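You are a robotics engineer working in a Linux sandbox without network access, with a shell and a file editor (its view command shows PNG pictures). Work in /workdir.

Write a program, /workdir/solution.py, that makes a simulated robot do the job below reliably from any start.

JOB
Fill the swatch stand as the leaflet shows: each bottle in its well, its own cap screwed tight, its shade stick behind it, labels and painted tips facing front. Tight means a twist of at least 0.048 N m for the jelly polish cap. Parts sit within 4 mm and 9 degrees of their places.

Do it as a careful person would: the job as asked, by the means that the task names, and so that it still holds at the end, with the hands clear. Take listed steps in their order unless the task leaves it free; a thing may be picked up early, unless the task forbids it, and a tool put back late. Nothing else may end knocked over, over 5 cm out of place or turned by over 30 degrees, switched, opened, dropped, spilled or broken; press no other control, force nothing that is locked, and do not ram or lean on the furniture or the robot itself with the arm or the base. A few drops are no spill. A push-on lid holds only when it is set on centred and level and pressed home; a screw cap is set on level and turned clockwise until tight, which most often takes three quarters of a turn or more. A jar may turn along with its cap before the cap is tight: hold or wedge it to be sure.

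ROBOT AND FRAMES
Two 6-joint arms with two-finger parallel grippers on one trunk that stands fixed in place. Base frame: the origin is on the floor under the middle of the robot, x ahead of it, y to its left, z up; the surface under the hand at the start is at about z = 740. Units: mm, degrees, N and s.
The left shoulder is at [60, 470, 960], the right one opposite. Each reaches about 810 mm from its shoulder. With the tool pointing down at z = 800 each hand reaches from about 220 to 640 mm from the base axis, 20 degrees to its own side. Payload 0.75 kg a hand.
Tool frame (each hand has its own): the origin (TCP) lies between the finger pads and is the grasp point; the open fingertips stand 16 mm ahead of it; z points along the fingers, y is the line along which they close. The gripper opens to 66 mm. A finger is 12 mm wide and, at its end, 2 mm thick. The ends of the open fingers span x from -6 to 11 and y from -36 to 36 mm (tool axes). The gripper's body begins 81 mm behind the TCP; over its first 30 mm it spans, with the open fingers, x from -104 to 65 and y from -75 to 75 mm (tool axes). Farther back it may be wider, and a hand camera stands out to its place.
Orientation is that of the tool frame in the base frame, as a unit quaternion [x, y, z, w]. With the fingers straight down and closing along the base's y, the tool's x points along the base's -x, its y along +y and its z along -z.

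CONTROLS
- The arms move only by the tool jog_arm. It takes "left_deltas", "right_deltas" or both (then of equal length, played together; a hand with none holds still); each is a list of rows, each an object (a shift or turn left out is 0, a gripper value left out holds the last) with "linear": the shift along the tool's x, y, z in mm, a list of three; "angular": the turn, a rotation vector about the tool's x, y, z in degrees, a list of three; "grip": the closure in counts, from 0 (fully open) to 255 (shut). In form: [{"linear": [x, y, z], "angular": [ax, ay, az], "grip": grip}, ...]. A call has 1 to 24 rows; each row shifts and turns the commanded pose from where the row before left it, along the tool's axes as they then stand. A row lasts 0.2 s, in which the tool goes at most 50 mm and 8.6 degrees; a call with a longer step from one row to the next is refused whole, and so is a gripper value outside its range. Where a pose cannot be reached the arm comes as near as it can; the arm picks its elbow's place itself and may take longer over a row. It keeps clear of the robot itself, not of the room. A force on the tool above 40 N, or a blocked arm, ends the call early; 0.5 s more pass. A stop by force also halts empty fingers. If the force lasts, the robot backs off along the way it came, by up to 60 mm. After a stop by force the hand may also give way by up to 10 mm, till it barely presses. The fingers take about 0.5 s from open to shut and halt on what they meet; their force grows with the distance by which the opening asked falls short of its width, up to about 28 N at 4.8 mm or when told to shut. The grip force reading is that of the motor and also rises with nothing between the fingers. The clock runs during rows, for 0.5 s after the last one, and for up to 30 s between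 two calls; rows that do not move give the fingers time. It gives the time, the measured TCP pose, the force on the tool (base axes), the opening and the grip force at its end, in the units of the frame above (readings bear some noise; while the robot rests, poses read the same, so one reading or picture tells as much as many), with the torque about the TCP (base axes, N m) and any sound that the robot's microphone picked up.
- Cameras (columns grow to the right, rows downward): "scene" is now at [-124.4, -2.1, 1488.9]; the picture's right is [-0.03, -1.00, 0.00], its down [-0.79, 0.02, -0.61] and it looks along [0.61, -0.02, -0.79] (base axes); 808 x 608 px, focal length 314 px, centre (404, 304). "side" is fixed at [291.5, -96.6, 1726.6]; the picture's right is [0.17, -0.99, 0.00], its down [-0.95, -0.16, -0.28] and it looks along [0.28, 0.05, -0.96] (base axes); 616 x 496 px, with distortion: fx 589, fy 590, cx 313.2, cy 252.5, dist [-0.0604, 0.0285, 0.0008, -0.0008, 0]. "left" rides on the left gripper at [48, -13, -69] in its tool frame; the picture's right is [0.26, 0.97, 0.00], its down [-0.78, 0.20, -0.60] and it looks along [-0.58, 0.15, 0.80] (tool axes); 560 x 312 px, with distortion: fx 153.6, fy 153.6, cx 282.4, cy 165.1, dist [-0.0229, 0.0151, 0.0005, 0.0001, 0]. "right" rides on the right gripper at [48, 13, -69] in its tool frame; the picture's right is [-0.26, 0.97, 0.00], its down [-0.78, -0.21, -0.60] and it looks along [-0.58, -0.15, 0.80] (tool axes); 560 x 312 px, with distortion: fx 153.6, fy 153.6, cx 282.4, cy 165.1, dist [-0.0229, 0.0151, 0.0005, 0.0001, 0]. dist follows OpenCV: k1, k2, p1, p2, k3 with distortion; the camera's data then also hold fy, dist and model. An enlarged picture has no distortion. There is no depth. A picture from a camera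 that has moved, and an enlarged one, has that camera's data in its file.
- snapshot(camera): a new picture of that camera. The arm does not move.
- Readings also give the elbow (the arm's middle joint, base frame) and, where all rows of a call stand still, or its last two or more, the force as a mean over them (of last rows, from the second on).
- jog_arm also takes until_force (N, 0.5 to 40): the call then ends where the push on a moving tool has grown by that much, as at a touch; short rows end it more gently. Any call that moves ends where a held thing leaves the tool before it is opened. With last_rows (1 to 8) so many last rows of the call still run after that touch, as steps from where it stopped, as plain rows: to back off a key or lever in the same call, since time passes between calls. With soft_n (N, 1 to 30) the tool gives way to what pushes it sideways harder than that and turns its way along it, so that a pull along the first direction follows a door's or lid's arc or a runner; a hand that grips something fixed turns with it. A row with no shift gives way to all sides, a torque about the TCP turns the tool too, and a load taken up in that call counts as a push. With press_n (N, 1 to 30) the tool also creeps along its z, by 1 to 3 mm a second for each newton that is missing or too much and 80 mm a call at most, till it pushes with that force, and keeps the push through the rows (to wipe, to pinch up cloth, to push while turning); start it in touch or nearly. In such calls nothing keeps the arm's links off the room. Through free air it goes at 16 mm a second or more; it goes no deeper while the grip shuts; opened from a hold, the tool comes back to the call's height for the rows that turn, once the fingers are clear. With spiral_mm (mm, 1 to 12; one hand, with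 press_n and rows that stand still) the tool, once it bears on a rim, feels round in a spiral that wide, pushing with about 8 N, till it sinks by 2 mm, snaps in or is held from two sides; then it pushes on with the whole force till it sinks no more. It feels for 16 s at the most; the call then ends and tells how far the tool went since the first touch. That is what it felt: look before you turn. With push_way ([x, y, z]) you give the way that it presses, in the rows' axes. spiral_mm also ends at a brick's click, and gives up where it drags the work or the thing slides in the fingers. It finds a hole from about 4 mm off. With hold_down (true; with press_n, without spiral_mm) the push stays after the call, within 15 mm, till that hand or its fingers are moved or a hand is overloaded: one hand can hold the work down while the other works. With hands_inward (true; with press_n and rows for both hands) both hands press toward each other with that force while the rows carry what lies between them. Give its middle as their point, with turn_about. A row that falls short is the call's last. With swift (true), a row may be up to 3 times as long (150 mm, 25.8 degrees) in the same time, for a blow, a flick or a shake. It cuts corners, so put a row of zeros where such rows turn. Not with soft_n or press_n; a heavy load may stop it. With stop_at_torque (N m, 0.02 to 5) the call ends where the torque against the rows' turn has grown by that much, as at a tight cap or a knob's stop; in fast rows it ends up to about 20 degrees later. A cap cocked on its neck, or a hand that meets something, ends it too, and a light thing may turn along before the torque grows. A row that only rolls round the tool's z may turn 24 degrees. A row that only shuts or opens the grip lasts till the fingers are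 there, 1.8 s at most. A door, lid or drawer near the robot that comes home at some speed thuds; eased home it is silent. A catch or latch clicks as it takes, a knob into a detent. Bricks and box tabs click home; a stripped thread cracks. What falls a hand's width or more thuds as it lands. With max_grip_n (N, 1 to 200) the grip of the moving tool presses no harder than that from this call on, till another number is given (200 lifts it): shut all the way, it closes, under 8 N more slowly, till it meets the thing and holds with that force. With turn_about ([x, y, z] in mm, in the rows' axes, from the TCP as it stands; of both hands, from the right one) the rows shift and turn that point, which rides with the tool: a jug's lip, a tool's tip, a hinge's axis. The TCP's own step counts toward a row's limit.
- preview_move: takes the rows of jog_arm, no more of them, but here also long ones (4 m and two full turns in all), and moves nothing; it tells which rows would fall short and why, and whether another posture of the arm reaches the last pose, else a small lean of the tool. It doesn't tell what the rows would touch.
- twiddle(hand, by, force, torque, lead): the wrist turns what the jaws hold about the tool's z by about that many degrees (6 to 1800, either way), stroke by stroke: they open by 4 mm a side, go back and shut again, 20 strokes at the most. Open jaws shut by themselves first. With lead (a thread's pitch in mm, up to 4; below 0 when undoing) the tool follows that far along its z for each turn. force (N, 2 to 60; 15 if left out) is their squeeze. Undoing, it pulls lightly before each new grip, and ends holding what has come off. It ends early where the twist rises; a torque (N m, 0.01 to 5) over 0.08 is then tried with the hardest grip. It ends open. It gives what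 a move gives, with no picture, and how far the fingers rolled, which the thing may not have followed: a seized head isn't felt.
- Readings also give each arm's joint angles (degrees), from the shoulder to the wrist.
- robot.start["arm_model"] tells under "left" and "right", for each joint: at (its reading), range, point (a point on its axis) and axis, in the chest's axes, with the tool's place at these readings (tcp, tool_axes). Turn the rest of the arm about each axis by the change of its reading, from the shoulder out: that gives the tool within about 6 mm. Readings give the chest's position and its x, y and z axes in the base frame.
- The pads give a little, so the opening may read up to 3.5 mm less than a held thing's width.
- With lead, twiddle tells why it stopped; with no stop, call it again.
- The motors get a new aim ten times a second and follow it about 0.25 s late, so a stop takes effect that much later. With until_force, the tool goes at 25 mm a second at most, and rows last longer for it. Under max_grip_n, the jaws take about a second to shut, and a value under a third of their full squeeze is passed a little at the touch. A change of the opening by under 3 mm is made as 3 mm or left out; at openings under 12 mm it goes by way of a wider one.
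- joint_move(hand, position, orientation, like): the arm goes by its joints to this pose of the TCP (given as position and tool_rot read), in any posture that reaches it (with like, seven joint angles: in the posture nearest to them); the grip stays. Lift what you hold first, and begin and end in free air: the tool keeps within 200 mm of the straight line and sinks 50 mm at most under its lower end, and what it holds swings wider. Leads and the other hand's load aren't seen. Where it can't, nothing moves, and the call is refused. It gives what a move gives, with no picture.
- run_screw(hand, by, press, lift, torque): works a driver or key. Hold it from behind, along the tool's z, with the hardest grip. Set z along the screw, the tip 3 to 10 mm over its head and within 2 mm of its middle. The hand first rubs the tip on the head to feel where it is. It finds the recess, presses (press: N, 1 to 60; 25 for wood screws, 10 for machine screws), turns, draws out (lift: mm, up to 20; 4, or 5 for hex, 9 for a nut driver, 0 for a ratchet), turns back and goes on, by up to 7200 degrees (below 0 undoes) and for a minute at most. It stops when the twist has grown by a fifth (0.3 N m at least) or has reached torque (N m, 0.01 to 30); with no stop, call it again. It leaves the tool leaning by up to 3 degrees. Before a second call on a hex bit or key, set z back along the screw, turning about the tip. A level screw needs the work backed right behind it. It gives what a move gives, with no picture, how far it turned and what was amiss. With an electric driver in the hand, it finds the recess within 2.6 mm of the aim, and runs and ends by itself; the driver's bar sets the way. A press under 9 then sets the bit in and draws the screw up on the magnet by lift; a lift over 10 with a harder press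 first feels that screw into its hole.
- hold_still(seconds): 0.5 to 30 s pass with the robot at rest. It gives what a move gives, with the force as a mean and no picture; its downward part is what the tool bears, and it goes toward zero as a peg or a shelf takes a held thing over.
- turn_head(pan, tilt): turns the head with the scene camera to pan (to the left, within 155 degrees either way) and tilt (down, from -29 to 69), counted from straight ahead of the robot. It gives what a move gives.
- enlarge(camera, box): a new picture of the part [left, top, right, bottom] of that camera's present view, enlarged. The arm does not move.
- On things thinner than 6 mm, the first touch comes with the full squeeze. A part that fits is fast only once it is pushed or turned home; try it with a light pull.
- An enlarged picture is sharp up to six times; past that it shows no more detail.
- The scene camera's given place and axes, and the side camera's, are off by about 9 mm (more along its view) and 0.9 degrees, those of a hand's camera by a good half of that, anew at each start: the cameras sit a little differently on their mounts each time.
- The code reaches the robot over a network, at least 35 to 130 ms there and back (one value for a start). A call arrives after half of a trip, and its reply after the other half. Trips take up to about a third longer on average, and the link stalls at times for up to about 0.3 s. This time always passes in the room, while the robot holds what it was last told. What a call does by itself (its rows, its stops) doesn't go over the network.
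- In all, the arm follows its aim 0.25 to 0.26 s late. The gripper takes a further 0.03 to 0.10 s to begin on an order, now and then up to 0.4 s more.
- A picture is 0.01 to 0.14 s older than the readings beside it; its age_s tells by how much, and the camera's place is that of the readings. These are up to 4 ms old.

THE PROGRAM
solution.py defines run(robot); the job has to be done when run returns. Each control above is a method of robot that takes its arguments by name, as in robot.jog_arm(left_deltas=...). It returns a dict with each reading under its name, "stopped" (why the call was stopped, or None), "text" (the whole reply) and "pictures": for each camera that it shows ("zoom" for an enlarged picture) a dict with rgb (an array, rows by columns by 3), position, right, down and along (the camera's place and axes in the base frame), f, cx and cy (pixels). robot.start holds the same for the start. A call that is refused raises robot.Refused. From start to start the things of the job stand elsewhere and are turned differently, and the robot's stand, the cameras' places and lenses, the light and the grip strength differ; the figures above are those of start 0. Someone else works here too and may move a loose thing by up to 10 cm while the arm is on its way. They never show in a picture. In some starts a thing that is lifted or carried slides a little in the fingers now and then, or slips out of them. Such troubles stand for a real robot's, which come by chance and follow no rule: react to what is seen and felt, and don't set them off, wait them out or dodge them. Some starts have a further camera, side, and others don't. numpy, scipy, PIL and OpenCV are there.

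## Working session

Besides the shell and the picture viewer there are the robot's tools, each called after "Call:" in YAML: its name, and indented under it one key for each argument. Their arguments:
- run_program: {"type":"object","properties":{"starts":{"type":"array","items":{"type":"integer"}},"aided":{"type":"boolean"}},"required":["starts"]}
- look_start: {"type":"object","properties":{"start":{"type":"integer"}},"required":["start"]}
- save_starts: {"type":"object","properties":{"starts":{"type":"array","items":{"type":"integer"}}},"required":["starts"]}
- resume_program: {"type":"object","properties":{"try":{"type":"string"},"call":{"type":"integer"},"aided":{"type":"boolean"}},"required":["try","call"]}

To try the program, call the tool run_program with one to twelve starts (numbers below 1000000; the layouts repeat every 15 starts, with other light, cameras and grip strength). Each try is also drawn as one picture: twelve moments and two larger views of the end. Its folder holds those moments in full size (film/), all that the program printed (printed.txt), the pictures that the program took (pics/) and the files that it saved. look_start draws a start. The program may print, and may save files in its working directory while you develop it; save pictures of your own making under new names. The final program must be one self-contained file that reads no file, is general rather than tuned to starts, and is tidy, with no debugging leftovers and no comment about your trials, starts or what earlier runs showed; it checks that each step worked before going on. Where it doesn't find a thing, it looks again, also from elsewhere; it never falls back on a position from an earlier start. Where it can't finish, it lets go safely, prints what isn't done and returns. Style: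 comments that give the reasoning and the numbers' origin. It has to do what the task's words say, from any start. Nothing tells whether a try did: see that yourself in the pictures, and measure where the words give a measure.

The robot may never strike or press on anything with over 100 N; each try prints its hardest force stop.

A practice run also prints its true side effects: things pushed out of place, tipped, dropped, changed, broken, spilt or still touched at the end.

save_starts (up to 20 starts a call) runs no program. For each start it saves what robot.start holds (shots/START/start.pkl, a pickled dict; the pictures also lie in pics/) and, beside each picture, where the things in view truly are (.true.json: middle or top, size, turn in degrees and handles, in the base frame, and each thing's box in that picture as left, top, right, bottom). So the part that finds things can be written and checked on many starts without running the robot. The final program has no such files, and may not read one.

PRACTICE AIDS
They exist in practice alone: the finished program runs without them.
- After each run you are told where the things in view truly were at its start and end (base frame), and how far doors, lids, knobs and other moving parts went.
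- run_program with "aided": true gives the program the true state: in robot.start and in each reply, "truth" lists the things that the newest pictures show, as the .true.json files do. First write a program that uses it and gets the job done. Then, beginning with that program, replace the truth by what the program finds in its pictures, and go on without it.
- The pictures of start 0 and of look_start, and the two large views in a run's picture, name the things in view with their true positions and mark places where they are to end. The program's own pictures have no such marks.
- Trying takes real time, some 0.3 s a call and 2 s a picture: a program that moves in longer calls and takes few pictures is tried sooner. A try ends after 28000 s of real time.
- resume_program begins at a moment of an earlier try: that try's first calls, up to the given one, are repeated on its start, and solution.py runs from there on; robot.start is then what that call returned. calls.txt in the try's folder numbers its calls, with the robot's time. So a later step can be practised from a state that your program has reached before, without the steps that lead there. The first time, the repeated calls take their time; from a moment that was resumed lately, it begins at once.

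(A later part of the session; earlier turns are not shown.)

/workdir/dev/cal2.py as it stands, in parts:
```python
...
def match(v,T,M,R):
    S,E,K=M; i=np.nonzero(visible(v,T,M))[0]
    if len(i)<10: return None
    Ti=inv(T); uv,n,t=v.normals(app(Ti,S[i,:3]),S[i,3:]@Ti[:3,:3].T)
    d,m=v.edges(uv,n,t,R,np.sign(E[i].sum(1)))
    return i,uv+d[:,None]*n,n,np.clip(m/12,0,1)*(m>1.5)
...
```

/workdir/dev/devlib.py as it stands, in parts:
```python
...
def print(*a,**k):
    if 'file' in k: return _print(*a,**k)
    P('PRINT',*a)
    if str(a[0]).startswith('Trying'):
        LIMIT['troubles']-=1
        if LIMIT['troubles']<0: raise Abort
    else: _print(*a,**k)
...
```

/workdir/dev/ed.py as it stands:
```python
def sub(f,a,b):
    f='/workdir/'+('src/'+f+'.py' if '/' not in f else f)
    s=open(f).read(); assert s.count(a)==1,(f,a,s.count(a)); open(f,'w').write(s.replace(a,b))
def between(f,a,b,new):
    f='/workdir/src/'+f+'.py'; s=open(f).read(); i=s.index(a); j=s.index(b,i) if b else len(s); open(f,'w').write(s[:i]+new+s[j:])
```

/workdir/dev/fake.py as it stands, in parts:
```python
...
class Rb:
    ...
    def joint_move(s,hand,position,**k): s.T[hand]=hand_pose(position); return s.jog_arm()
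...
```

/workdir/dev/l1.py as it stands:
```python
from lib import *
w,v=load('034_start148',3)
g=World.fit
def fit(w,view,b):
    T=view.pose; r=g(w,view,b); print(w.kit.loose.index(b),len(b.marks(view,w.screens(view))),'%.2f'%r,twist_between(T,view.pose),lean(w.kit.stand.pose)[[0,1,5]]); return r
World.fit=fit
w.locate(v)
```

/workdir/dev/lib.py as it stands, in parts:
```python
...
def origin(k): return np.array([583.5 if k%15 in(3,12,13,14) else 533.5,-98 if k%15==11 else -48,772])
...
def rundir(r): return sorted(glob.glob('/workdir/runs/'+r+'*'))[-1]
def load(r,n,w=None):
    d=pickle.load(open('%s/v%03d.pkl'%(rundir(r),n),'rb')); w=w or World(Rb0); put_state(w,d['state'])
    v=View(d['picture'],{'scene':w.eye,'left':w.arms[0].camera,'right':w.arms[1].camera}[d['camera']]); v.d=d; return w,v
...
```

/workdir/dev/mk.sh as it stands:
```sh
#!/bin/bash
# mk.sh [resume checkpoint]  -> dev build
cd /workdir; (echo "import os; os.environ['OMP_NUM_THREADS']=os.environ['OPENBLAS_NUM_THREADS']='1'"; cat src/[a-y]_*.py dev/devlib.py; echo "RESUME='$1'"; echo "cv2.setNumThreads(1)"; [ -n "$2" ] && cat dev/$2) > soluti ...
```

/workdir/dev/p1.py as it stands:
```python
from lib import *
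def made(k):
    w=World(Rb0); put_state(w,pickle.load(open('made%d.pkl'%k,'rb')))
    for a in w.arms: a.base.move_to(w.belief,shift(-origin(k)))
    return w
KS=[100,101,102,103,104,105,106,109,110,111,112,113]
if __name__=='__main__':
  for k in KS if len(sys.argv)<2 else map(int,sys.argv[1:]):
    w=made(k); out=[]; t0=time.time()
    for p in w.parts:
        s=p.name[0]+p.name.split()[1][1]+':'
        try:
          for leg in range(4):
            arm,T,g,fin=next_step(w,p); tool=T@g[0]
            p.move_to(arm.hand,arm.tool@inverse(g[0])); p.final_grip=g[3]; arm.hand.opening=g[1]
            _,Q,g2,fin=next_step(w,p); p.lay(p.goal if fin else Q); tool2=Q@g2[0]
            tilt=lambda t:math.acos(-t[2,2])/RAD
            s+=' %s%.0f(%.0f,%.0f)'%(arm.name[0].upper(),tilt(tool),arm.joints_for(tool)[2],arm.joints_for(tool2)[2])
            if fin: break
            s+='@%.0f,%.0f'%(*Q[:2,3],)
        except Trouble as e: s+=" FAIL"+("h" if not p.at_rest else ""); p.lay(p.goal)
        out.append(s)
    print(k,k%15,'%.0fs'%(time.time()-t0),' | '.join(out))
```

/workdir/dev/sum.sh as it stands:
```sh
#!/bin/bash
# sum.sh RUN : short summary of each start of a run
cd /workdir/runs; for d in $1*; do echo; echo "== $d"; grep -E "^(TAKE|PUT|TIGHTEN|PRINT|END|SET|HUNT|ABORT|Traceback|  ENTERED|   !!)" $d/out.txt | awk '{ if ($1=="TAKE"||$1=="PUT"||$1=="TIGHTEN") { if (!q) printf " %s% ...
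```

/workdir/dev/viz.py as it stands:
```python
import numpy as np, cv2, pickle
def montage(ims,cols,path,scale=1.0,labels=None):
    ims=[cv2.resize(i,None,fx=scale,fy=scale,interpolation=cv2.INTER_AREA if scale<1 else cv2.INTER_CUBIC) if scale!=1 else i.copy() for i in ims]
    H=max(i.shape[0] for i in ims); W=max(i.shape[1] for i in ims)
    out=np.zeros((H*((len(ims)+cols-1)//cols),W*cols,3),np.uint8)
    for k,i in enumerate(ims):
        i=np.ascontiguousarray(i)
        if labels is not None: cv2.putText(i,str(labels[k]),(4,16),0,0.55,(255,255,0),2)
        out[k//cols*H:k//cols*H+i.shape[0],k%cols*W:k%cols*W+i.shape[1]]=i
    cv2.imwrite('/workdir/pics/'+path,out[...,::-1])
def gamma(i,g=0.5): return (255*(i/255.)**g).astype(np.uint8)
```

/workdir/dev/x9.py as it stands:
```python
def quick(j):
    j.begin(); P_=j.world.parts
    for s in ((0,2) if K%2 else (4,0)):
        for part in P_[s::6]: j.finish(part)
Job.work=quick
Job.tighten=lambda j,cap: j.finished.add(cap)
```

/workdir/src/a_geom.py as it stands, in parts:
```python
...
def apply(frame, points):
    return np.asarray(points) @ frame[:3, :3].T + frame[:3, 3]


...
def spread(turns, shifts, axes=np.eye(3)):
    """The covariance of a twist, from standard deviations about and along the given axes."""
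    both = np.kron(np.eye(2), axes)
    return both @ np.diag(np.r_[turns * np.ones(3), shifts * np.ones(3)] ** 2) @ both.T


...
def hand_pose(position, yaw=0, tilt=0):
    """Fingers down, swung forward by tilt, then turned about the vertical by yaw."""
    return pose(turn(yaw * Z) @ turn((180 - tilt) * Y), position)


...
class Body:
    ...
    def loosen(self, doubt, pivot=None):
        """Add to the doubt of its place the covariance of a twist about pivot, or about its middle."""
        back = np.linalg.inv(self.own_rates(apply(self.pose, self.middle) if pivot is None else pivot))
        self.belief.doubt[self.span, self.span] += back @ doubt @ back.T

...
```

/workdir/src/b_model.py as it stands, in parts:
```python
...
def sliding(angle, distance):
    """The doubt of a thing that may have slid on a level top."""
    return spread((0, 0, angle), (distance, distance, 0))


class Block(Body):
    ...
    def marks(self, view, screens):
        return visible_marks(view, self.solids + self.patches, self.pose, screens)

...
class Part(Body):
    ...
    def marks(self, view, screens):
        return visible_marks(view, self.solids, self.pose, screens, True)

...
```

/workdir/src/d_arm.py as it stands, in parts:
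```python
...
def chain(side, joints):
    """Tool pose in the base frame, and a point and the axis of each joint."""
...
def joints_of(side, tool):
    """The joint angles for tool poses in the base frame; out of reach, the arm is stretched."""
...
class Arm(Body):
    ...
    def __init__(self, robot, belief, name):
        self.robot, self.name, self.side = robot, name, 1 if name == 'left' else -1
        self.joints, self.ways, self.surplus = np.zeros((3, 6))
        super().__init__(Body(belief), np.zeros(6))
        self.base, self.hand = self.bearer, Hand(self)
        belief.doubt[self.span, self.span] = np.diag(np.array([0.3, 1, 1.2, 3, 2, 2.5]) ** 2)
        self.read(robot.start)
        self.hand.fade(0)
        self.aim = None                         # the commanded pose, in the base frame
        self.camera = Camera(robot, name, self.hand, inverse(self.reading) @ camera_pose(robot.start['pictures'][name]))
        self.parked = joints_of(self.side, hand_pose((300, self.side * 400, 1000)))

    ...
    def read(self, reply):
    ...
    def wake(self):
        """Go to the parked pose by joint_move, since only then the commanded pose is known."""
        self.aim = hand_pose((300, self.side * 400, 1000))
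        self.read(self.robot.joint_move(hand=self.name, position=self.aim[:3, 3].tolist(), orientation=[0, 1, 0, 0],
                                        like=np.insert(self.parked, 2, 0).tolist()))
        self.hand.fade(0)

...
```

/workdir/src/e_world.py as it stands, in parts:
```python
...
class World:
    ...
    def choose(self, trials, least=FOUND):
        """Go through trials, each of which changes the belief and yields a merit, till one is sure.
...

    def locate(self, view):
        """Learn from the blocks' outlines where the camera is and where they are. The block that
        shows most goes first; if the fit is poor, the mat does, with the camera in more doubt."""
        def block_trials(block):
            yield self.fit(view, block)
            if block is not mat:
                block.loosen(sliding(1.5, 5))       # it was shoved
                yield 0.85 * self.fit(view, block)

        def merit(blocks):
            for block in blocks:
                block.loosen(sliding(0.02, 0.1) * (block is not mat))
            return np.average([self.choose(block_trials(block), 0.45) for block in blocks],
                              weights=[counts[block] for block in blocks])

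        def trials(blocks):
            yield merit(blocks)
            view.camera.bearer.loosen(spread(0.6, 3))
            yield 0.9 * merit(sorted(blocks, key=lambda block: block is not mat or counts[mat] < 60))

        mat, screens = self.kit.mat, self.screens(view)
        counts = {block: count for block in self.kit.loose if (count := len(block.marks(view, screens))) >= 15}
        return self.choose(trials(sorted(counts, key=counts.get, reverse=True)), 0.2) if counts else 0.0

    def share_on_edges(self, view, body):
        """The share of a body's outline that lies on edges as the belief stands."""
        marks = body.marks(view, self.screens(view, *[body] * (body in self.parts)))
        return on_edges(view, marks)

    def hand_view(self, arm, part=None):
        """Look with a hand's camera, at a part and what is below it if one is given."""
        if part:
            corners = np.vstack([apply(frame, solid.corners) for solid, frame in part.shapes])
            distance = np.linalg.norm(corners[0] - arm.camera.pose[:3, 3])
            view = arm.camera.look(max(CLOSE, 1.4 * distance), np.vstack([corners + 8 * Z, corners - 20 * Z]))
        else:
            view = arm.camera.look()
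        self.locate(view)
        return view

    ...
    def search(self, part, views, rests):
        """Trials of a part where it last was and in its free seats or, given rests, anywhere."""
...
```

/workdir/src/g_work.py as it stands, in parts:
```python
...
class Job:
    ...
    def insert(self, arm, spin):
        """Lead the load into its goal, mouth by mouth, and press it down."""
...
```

```bash
cd /workdir/dev && python - <<'E'
from ed import *
between('e_world','    def locate(','    def hand_view(','''    def locate(self, view):
        """Learn from the blocks' outlines where the camera is and where they are. The block that
        shows most goes first; if that fits poorly, the mat does, with the camera in more doubt.
        Gives the share found of each block that is in view."""
        def block_trials(block):
            yield self.fit(view, block)
            if block is not mat:
                block.loosen(sliding(1.5, 5))       # it was shoved
                yield 0.85 * self.fit(view, block)

        def trials(blocks):
            for weight in (1, 0.9):
                for block in blocks:
                    block.loosen(sliding(0.02, 0.1) * (block is not mat))
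                shares = {block: self.choose(block_trials(block), 0.45) for block in blocks}
                merit = weight * np.average(list(shares.values()), weights=[counts[block] for block in blocks])
                outcomes[merit] = shares
                yield merit
                view.camera.bearer.loosen(spread(0.6, 3))
                blocks.sort(key=lambda block: block is not mat or counts[mat] < 60)

        mat, screens = self.kit.mat, self.screens(view)
        counts = {block: count for block in self.kit.loose if (count := len(block.marks(view, screens))) >= 15}
        outcomes = {0: dict.fromkeys(counts, 0)}
        return outcomes[self.choose(trials(sorted(counts, key=counts.get, reverse=True)), 0.1) if counts else 0]

''')
sub('d_arm',"self.parked = joints_of(self.side, hand_pose((300, self.side * 400, 1000)))",
"""# Parked, the hand is out of the way, and its camera looks along the stand from the side.
        self.parked = joints_of(self.side, hand_pose((450, self.side * 380, 1060), -self.side * 78, 47))""")
sub('d_arm',"""        self.aim = hand_pose((300, self.side * 400, 1000))
        self.read(self.robot.joint_move(hand=self.name, position=self.aim[:3, 3].tolist(), orientation=[0, 1, 0, 0],
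                                        like=np.insert(self.parked, 2, 0).tolist()))
""","""        self.aim = chain(self.side, self.parked)[0]
        self.read(self.robot.joint_move(hand=self.name, position=self.aim[:3, 3].tolist(),
                                        orientation=Rotation.from_matrix(self.aim[:3, :3]).as_quat().tolist(),
                                        like=np.insert(self.parked, 2, 0).tolist()))
""")
E
python l1.py; cat > l3.py <<'E'
from lib import *
import re
# replay own-camera looks at held parts from their saved prior state; compare with the truth
def things(t):
    if isinstance(t,dict): t=t.get('things',None) or [x for v in t.values() if isinstance(v,(list,dict)) for x in things(v)]
    return t or []
for k in (143,145,147):
  r='034_start%d'%k; out=[]
  for l in open(rundir(r)+'/out.txt'):
    m=re.match(r'  held (\d+) (\d+) ',l)
    if m and len(out)<22:
        w,v=load(r,int(m.group(1))); arm=next(a for a in w.arms if a.load); p=arm.load; t0=time.time(); s=w.locate(v); t0=time.time()-t0
        c=apply(p.pose,{'b':20,'c':4.3,'s':50}[p.name[0]]*Z)+origin(k)
        e=min((np.array(t['centre'])-c for t in things(v.d['truth']) if p.name.split()[0] in t['name']),key=np.linalg.norm)
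        old=np.array([float(x) for x in re.search(r'TRUE-est \[(.*?)\]',l).group(1).split()])
        out.append((np.linalg.norm(old),np.linalg.norm(e),t0))
  out=np.array(out); print(k,out[:,0].round(1),'\n   ',out[:,1].round(1),out.mean(0))
E
python l3.py
```

```text
1 387 0.64 [ -0.29  -2.15   1.07 -10.67 -13.97  -4.64] [-0.56  0.07  0.01]
1 402 0.62 [-0.39 -0.75 -0.14 -2.09 -9.07 -0.71] [-0.21  0.99 -0.14]
0 116 0.17 [ 0.17 -0.07  0.1  -0.55 -0.71  0.5 ] [-0.55  0.08  0.01]
4 54 0.09 [ 0.04  0.14  0.04  0.29 -0.19  0.47] [-0.57  0.08  0.01]
4 58 0.68 [ 0.03  0.13 -0.01  0.38 -0.04  0.43] [-0.57  0.07  0.01]
3 27 0.26 [ 0.02 -0.03  0.   -0.11 -0.07 -0.02] [-0.57  0.07  0.01]
3 23 0.61 [-0.09  0.05 -0.07  0.43  0.39 -0.27] [-0.57  0.06  0.01]
0 121 1.00 [ 0.42 -0.92 -2.39  6.74 -7.13  0.56] [-0.57  0.07  0.01]
1 426 0.95 [-0.12  0.07 -0.05 -0.11  0.46  0.37] [-0.43  0.08 -0.  ]
4 59 0.75 [-0.01 -0.03  0.   -0.09  0.06 -0.07] [-0.42  0.09 -0.  ]
4 58 0.72 [-0.01 -0.01 -0.   -0.03  0.05 -0.03] [-0.43  0.08 -0.  ]
3 23 0.39 [ 0.01 -0.03  0.   -0.07 -0.07 -0.04] [-0.42  0.08 -0.  ]
3 20 0.70 [-0.    0.   -0.    0.01 -0.01 -0.01] [-0.42  0.08 -0.  ]
143 [3.9 0.6 1.1 4.  0.8 1.2 1.7 1.4 2.1 2.8 2.5 3.3 2.5 2.3 2.5 1.3 2.  1.3 0.8 1.9 3.8 2.2] 
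    [0.7 0.5 0.3 2.7 1.6 1.1 1.6 1.3 2.  2.8 2.5 3.2 2.4 2.3 1.4 1.2 1.8 1.8 0.8 1.1 1.1 2.1] [2.08 1.66 0.38]
145 [1.1 0.2 0.7 1.5 0.6 0.9 1.4 1.1 7.2 7.2 5.7 2.3 2.4 1.9 0.8 0.4 1.3 3.2 2.6 1.2 3.9 0.5] 
    [1.1 0.3 0.4 1.3 0.6 0.9 1.3 2.2 5.4 6.8 5.5 2.4 2.4 1.9 2.4 0.6 1.1 3.2 2.5 2.5 1.6 0.5] [2.19 2.11 0.28]
147 [5.3 3.1 0.9 2.1 2.2 0.9 0.8 0.2 1.1 0.8 1.8 2.5 1.2 1.8 2.4 1.3 1.8 2.  2.  1.1 3.  1.2] 
    [1.4 2.1 3.7 2.4 2.4 1.6 0.8 0.2 2.3 0.9 1.8 2.8 1.6 2.  2.5 1.7 2.  2.  1.9 1.  0.7 0.7] [1.8  1.76 0.31]
```

```bash
cd /workdir && (cd dev && timeout 280 python fake.py 3 2>&1 | tail -4); dev/mk.sh "" x9.py
```

```text
  File "/workdir/dev/fake.py", line 4, in <module>
    k=int(sys.argv[1]); st=pickle.load(open('made%d.pkl'%k,'rb'))
                                       ~~~~^^^^^^^^^^^^^^^^^^^^^
FileNotFoundError: [Errno 2] No such file or directory: 'made3.pkl'
```

Call:
run_program:
  starts: [143,147,148,149]
  aided: true

```text
start 143: the program ran to its end; ended at 583 s after 309 calls; force stops 0; side effects: none; picture: runs/035_start143/film.png
truly, at the start (base frame, mm): jelly polish bottle middle [523.0, 187.0, 768.0], turned -90.0 degrees; shade stick middle [616.0, -243.0, 800.0], turned -90.0 degrees; jelly polish bottle middle [482.0, 126.0, 768.0], turned 61.0 degrees; shade stick middle [616.0, 190.0, 800.0], turned -90.0 degrees; jelly polish bottle middle [523.0, 232.0, 768.0], turned -90.0 degrees; shade stick middle [616.0, -329.0, 800.0], turned -90.0 degrees; jelly polish bottle middle [473.0, 232.0, 768.0], turned -90.0 degrees; shade stick middle [616.0, 233.0, 800.0], turned -90.0 degrees; jelly polish bottle middle [523.0, 142.0, 768.0], turned -90.0 degrees; shade stick middle [616.0, 147.0, 800.0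], turned -90.0 degrees; jelly polish bottle middle [473.0, 187.0, 768.0], turned -90.0 degrees; shade stick middle [616.0, -286.0, 800.0], turned -90.0 degrees; jelly polish cap middle [473.0, -328.0, 782.0], turned -90.0 degrees; jelly polish cap middle [523.0, -283.0, 782.0], turned -90.0 degrees; jelly polish cap middle [473.0, -238.0, 782.0], turned -90.0 degrees; jelly polish cap middle [542.0, -387.0, 749.0], turned 90.0 degrees
truly, at the end (base frame, mm): jelly polish bottle middle [534.0, 68.0, 779.0], turned -90.0 degrees; shade stick middle [577.0, 67.0, 804.0], turned -90.0 degrees; jelly polish bottle middle [482.0, 126.0, 768.0], turned 61.0 degrees; shade stick middle [615.0, 190.0, 800.0], turned -90.0 degrees; jelly polish bottle middle [533.0, -24.0, 779.0], turned -87.0 degrees; shade stick middle [579.0, -24.0, 804.0], turned -90.0 degrees; jelly polish bottle middle [473.0, 232.0, 768.0], turned -90.0 degrees; shade stick middle [615.0, 233.0, 800.0], turned -90.0 degrees; jelly polish bottle middle [523.0, 142.0, 768.0], turned -90.0 degrees; shade stick middle [615.0, 147.0, 800.0], turned -90.0 degrees; jelly polish bottle middle [473.0, 187.0, 768.0], turned -90.0 degrees; shade stick middle [615.0, -286.0, 800.0], turned -90.0 degrees; jelly polish cap middle [534.0, 68.0, 798.0], turned -59.0 degrees; jelly polish cap middle [523.0, -283.0, 782.0], turned -90.0 degrees; jelly polish cap middle [533.0, -24.0, 798.0], turned -135.0 degrees; jelly polish cap middle [542.0, -387.0, 749.0], turned 90.0 degrees
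Not done: bottle 02 Coral, bottle 04 Blush, bottle 05 Dusk, bottle 06 Reef, cap 02 Coral, cap 04 Blush, cap 05 Dusk, cap 06 Reef, stick 02 Coral, stick 04 Blush, stick 05 Dusk, stick 06 Reef

start 147: the program ran to its end; ended at 626 s after 342 calls; force stops 0; side effects: none; picture: runs/035_start147/film.png
truly, at the start (base frame, mm): jelly polish bottle middle [573.0, 187.0, 768.0], turned -90.0 degrees; shade stick middle [666.0, -243.0, 800.0], turned -90.0 degrees; jelly polish bottle middle [528.0, 124.0, 768.0], turned -127.0 degrees; shade stick middle [666.0, 190.0, 800.0], turned -90.0 degrees; jelly polish bottle middle [573.0, 232.0, 768.0], turned -90.0 degrees; shade stick middle [666.0, -329.0, 800.0], turned -90.0 degrees; jelly polish bottle middle [523.0, 232.0, 768.0], turned -90.0 degrees; shade stick middle [666.0, 233.0, 800.0], turned -90.0 degrees; jelly polish bottle middle [578.0, 130.0, 768.0], turned -5.0 degrees; shade stick middle [666.0, 147.0, 800.0], turned -90.0 degrees; jelly polish bottle middle [523.0, 187.0, 768.0], turned -90.0 degrees; shade stick middle [666.0, -286.0, 800.0], turned -90.0 degrees; jelly polish cap middle [523.0, -328.0, 782.0], turned -90.0 degrees; jelly polish cap middle [573.0, -283.0, 782.0], turned -90.0 degrees; jelly polish cap middle [523.0, -238.0, 782.0], turned -90.0 degrees; jelly polish cap middle [573.0, -328.0, 782.0], turned -90.0 degrees
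truly, at the end (base frame, mm): jelly polish bottle middle [583.0, 67.0, 779.0], turned -88.0 degrees; shade stick middle [627.0, 67.0, 804.0], turned -90.0 degrees; jelly polish bottle middle [528.0, 124.0, 768.0], turned -127.0 degrees; shade stick middle [665.0, 190.0, 800.0], turned -90.0 degrees; jelly polish bottle middle [584.0, -24.0, 779.0], turned -91.0 degrees; shade stick middle [628.0, -24.0, 804.0], turned -90.0 degrees; jelly polish bottle middle [523.0, 232.0, 768.0], turned -90.0 degrees; shade stick middle [665.0, 233.0, 800.0], turned -90.0 degrees; jelly polish bottle middle [578.0, 130.0, 768.0], turned -5.0 degrees; shade stick middle [665.0, 147.0, 800.0], turned -90.0 degrees; jelly polish bottle middle [523.0, 187.0, 768.0], turned -90.0 degrees; shade stick middle [665.0, -286.0, 800.0], turned -90.0 degrees; jelly polish cap middle [583.0, 67.0, 798.0], turned -105.0 degrees; jelly polish cap middle [573.0, -283.0, 782.0], turned -90.0 degrees; jelly polish cap middle [584.0, -24.0, 798.0], turned -14.0 degrees; jelly polish cap middle [573.0, -328.0, 782.0], turned -90.0 degrees
Not done: bottle 02 Coral, bottle 04 Blush, bottle 05 Dusk, bottle 06 Reef, cap 02 Coral, cap 04 Blush, cap 05 Dusk, cap 06 Reef, stick 02 Coral, stick 04 Blush, stick 05 Dusk, stick 06 Reef

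start 148: the program ran to its end; ended at 676 s after 351 calls; force stops 0; side effects: none; picture: runs/035_start148/film.png
truly, at the start (base frame, mm): jelly polish bottle middle [573.0, 187.0, 768.0], turned -90.0 degrees; shade stick middle [666.0, -243.0, 800.0], turned -90.0 degrees; jelly polish bottle middle [523.0, 142.0, 768.0], turned -90.0 degrees; shade stick middle [666.0, 190.0, 800.0], turned -90.0 degrees; jelly polish bottle middle [573.0, 232.0, 768.0], turned -90.0 degrees; shade stick middle [666.0, -329.0, 800.0], turned -90.0 degrees; jelly polish bottle middle [523.0, 232.0, 768.0], turned -90.0 degrees; shade stick middle [666.0, 233.0, 800.0], turned -90.0 degrees; jelly polish bottle middle [588.0, 147.0, 768.0], turned 129.0 degrees; shade stick middle [666.0, 147.0, 800.0], turned -90.0 degrees; jelly polish bottle middle [504.0, 192.0, 768.0], turned -15.0 degrees; shade stick middle [666.0, -286.0, 800.0], turned -90.0 degrees; jelly polish cap middle [523.0, -328.0, 782.0], turned -90.0 degrees; jelly polish cap middle [573.0, -283.0, 782.0], turned -90.0 degrees; jelly polish cap middle [523.0, -238.0, 782.0], turned -90.0 degrees; jelly polish cap middle [573.0, -328.0, 782.0], turned -90.0 degrees
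truly, at the end (base frame, mm): jelly polish bottle middle [581.0, 67.0, 779.0], turned -89.0 degrees; shade stick middle [623.0, 67.0, 804.0], turned -90.0 degrees; jelly polish bottle middle [523.0, 142.0, 768.0], turned -90.0 degrees; shade stick middle [665.0, 192.0, 800.0], turned -90.0 degrees; jelly polish bottle middle [573.0, 232.0, 768.0], turned -90.0 degrees; shade stick middle [665.0, -329.0, 800.0], turned -90.0 degrees; jelly polish bottle middle [523.0, 232.0, 768.0], turned -90.0 degrees; shade stick middle [665.0, 233.0, 800.0], turned -90.0 degrees; jelly polish bottle middle [583.0, -116.0, 779.0], turned -91.0 degrees; shade stick middle [629.0, -116.0, 804.0], turned -89.0 degrees; jelly polish bottle middle [504.0, 192.0, 768.0], turned -15.0 degrees; shade stick middle [665.0, -286.0, 800.0], turned -90.0 degrees; jelly polish cap middle [581.0, 67.0, 798.0], turned -120.0 degrees; jelly polish cap middle [573.0, -283.0, 782.0], turned -90.0 degrees; jelly polish cap middle [523.0, -238.0, 782.0], turned -90.0 degrees; jelly polish cap middle [573.0, -328.0, 782.0], turned -90.0 degrees
Not done: bottle 02 Coral, bottle 03 Ice, bottle 04 Blush, bottle 06 Reef, cap 02 Coral, cap 03 Ice, cap 04 Blush, cap 06 Reef, stick 02 Coral, stick 03 Ice, stick 04 Blush, stick 06 Reef

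start 149: the program ran to its end; ended at 498 s after 254 calls; force stops 0; side effects: none; picture: runs/035_start149/film.png
truly, at the start (base frame, mm): jelly polish bottle middle [573.0, 187.0, 768.0], turned -90.0 degrees; shade stick middle [666.0, -243.0, 800.0], turned -90.0 degrees; jelly polish bottle middle [523.0, 142.0, 768.0], turned -90.0 degrees; shade stick middle [666.0, 190.0, 800.0], turned -90.0 degrees; jelly polish bottle middle [557.0, 232.0, 768.0], turned 4.0 degrees; shade stick middle [666.0, -329.0, 800.0], turned -90.0 degrees; jelly polish bottle middle [523.0, 232.0, 768.0], turned -90.0 degrees; shade stick middle [666.0, 233.0, 800.0], turned -90.0 degrees; jelly polish bottle middle [573.0, 142.0, 768.0], turned -90.0 degrees; shade stick middle [666.0, 147.0, 800.0], turned -90.0 degrees; jelly polish bottle middle [509.0, 181.0, 768.0], turned 33.0 degrees; shade stick middle [666.0, -286.0, 800.0], turned -90.0 degrees; jelly polish cap middle [523.0, -328.0, 782.0], turned -90.0 degrees; jelly polish cap middle [573.0, -283.0, 782.0], turned -90.0 degrees; jelly polish cap middle [523.0, -238.0, 782.0], turned -90.0 degrees; jelly polish cap middle [573.0, -328.0, 782.0], turned -90.0 degrees
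truly, at the end (base frame, mm): jelly polish bottle middle [583.0, 67.0, 779.0], turned -88.0 degrees; shade stick middle [628.0, 67.0, 804.0], turned -90.0 degrees; jelly polish bottle middle [523.0, 142.0, 768.0], turned -90.0 degrees; shade stick middle [665.0, 190.0, 800.0], turned -90.0 degrees; jelly polish bottle middle [557.0, 232.0, 768.0], turned 4.0 degrees; shade stick middle [665.0, -329.0, 800.0], turned -90.0 degrees; jelly polish bottle middle [523.0, 232.0, 768.0], turned -90.0 degrees; shade stick middle [665.0, 233.0, 800.0], turned -90.0 degrees; jelly polish bottle middle [573.0, 142.0, 768.0], turned -90.0 degrees; shade stick middle [665.0, 147.0, 800.0], turned -90.0 degrees; jelly polish bottle middle [509.0, 181.0, 768.0], turned 33.0 degrees; shade stick middle [665.0, -286.0, 800.0], turned -90.0 degrees; jelly polish cap middle [583.0, 67.0, 798.0], turned -104.0 degrees; jelly polish cap middle [573.0, -283.0, 782.0], turned -90.0 degrees; jelly polish cap middle [523.0, -238.0, 782.0], turned -90.0 degrees; jelly polish cap middle [573.0, -328.0, 782.0], turned -90.0 degrees
ABORT
```

```bash
cd /workdir && ls && ls src dev && wc -l src/*.py && dev/sum.sh 035 | head -150
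```

```text
dev
pics
runs
shots
solution.py
src
src_old016
src_old032
start0
dev:
b1.py
cal0.py
cal1.pkl
cal1.py
cal1.txt
cal2.pkl
cal2.py
cal2.txt
cal3.pkl
cal3.py
cal4.py
cal5.pkl
cal5.py
cmp.py
ctl0.py
devlib.py
dims.py
dims2.py
e1.py
e10.py
e11.py
e12.py
e2.py
e3.py
e4.py
e5.py
e6.py
e7.py
e8.py
e9.py
ed.py
f1.txt
f2.txt
fake.py
fing.py
kin.py
l1.py
l2.py
l3.py
lag.py
lag2.py
lib.py
made.pkl
made100.pkl
made101.pkl
made102.pkl
made103.pkl
made104.pkl
made105.pkl
made106.pkl
made109.pkl
made110.pkl
made111.pkl
made112.pkl
made113.pkl
mk.sh
mkviews.py
mon.py
p1.py
p2.py
p3.py
p4.py
prim.py
q1.py
q2.py
r1.py
r2.py
r3.py
s0.py
s1.py
s2.py
s3.py
s3b.py
s4.py
s5.py
s6.py
s7.py
sum.sh
t1.py
views.pkl
vis0.py
viz.py
x1.py
x2.py
x3.py
x4.py
x5.py
x6.py
x7.py
x8.py
x9.py

src:
a_geom.py
b_model.py
c_vision.py
d_arm.py
e_world.py
f_plan.py
g_work.py
  260 src/a_geom.py
  267 src/b_model.py
  240 src/c_vision.py
  242 src/d_arm.py
  380 src/e_world.py
   77 src/f_plan.py
  376 src/g_work.py
 1842 total

== 035_start143
 TAb1 PUb1(8) TAc1 PUc1(8)(24) TAs1 PUs1 TAs1 PUs1(9) TAb3 PUb3 TAb3 PUb3(8) TAc3 PUc3(8)(10) TAs3 PUs3(11)
PRINT Not done: bottle 02 Coral, bottle 04 Blush, bottle 05 Dusk, bottle 06 Reef, cap 02 Coral, cap 04 Blush, cap 05 Dusk, cap 06 

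END #309 clock 583 real 968 cpu 88 pics 123

== 035_start147
 TAb1 PUb1(9) TAc1 PUc1(9)(23) TAs1 PUs1 TAs1 PUs1(10) TAb3 PUb3 TAb3 PUb3(10) TAc3 PUc3(11)(10) TAs3 PUs3 TAs3 PUs3(9)
PRINT Not done: bottle 02 Coral, bottle 04 Blush, bottle 05 Dusk, bottle 06 Reef, cap 02 Coral, cap 04 Blush, cap 05 Dusk, cap 06 

END #342 clock 626 real 1057 cpu 83 pics 135

== 035_start148
 TAb5 PUb5 TAb5 PUb5(8) TAc5 PUc5(9)(8) TAs5 TAs5
PRINT Trying again, since there is no way to bring stick 05 Dusk to its place.
 TAs5
PRINT Trying again, since there is no way to bring stick 05 Dusk to its place.
 TAs5 PUs5 TAs5 PUs5(8) TAb1 PUb1(14) TAc1 PUc1(16)(8) TAs1 PUs1 TAs1 PUs1(8)
PRINT Not done: bottle 02 Coral, bottle 03 Ice, bottle 04 Blush, bottle 06 Reef, cap 02 Coral, cap 03 Ice, cap 04 Blush, cap 06 Re

END #351 clock 676 real 1083 cpu 101 pics 140

== 035_start149
 TAb1 PUb1(9) TAc1 PUc1(7)(16) TAs1 PUs1 TAs1 PUs1(8) TAb3
PRINT Trying again, since bottle 03 Ice is not where it was thought to be.
 TAb3
PRINT Trying again, since bottle 03 Ice is not where it was thought to be.
 TAb3
PRINT Trying again, since bottle 03 Ice is not where it was thought to be.
 TAb3
PRINT Trying again, since bottle 03 Ice is not where it was thought to be.
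 TAb3
PRINT Trying again, since bottle 03 Ice is not where it was thought to be.

ABORT

END #254 clock 497 real 734 cpu 74 pics 101
```

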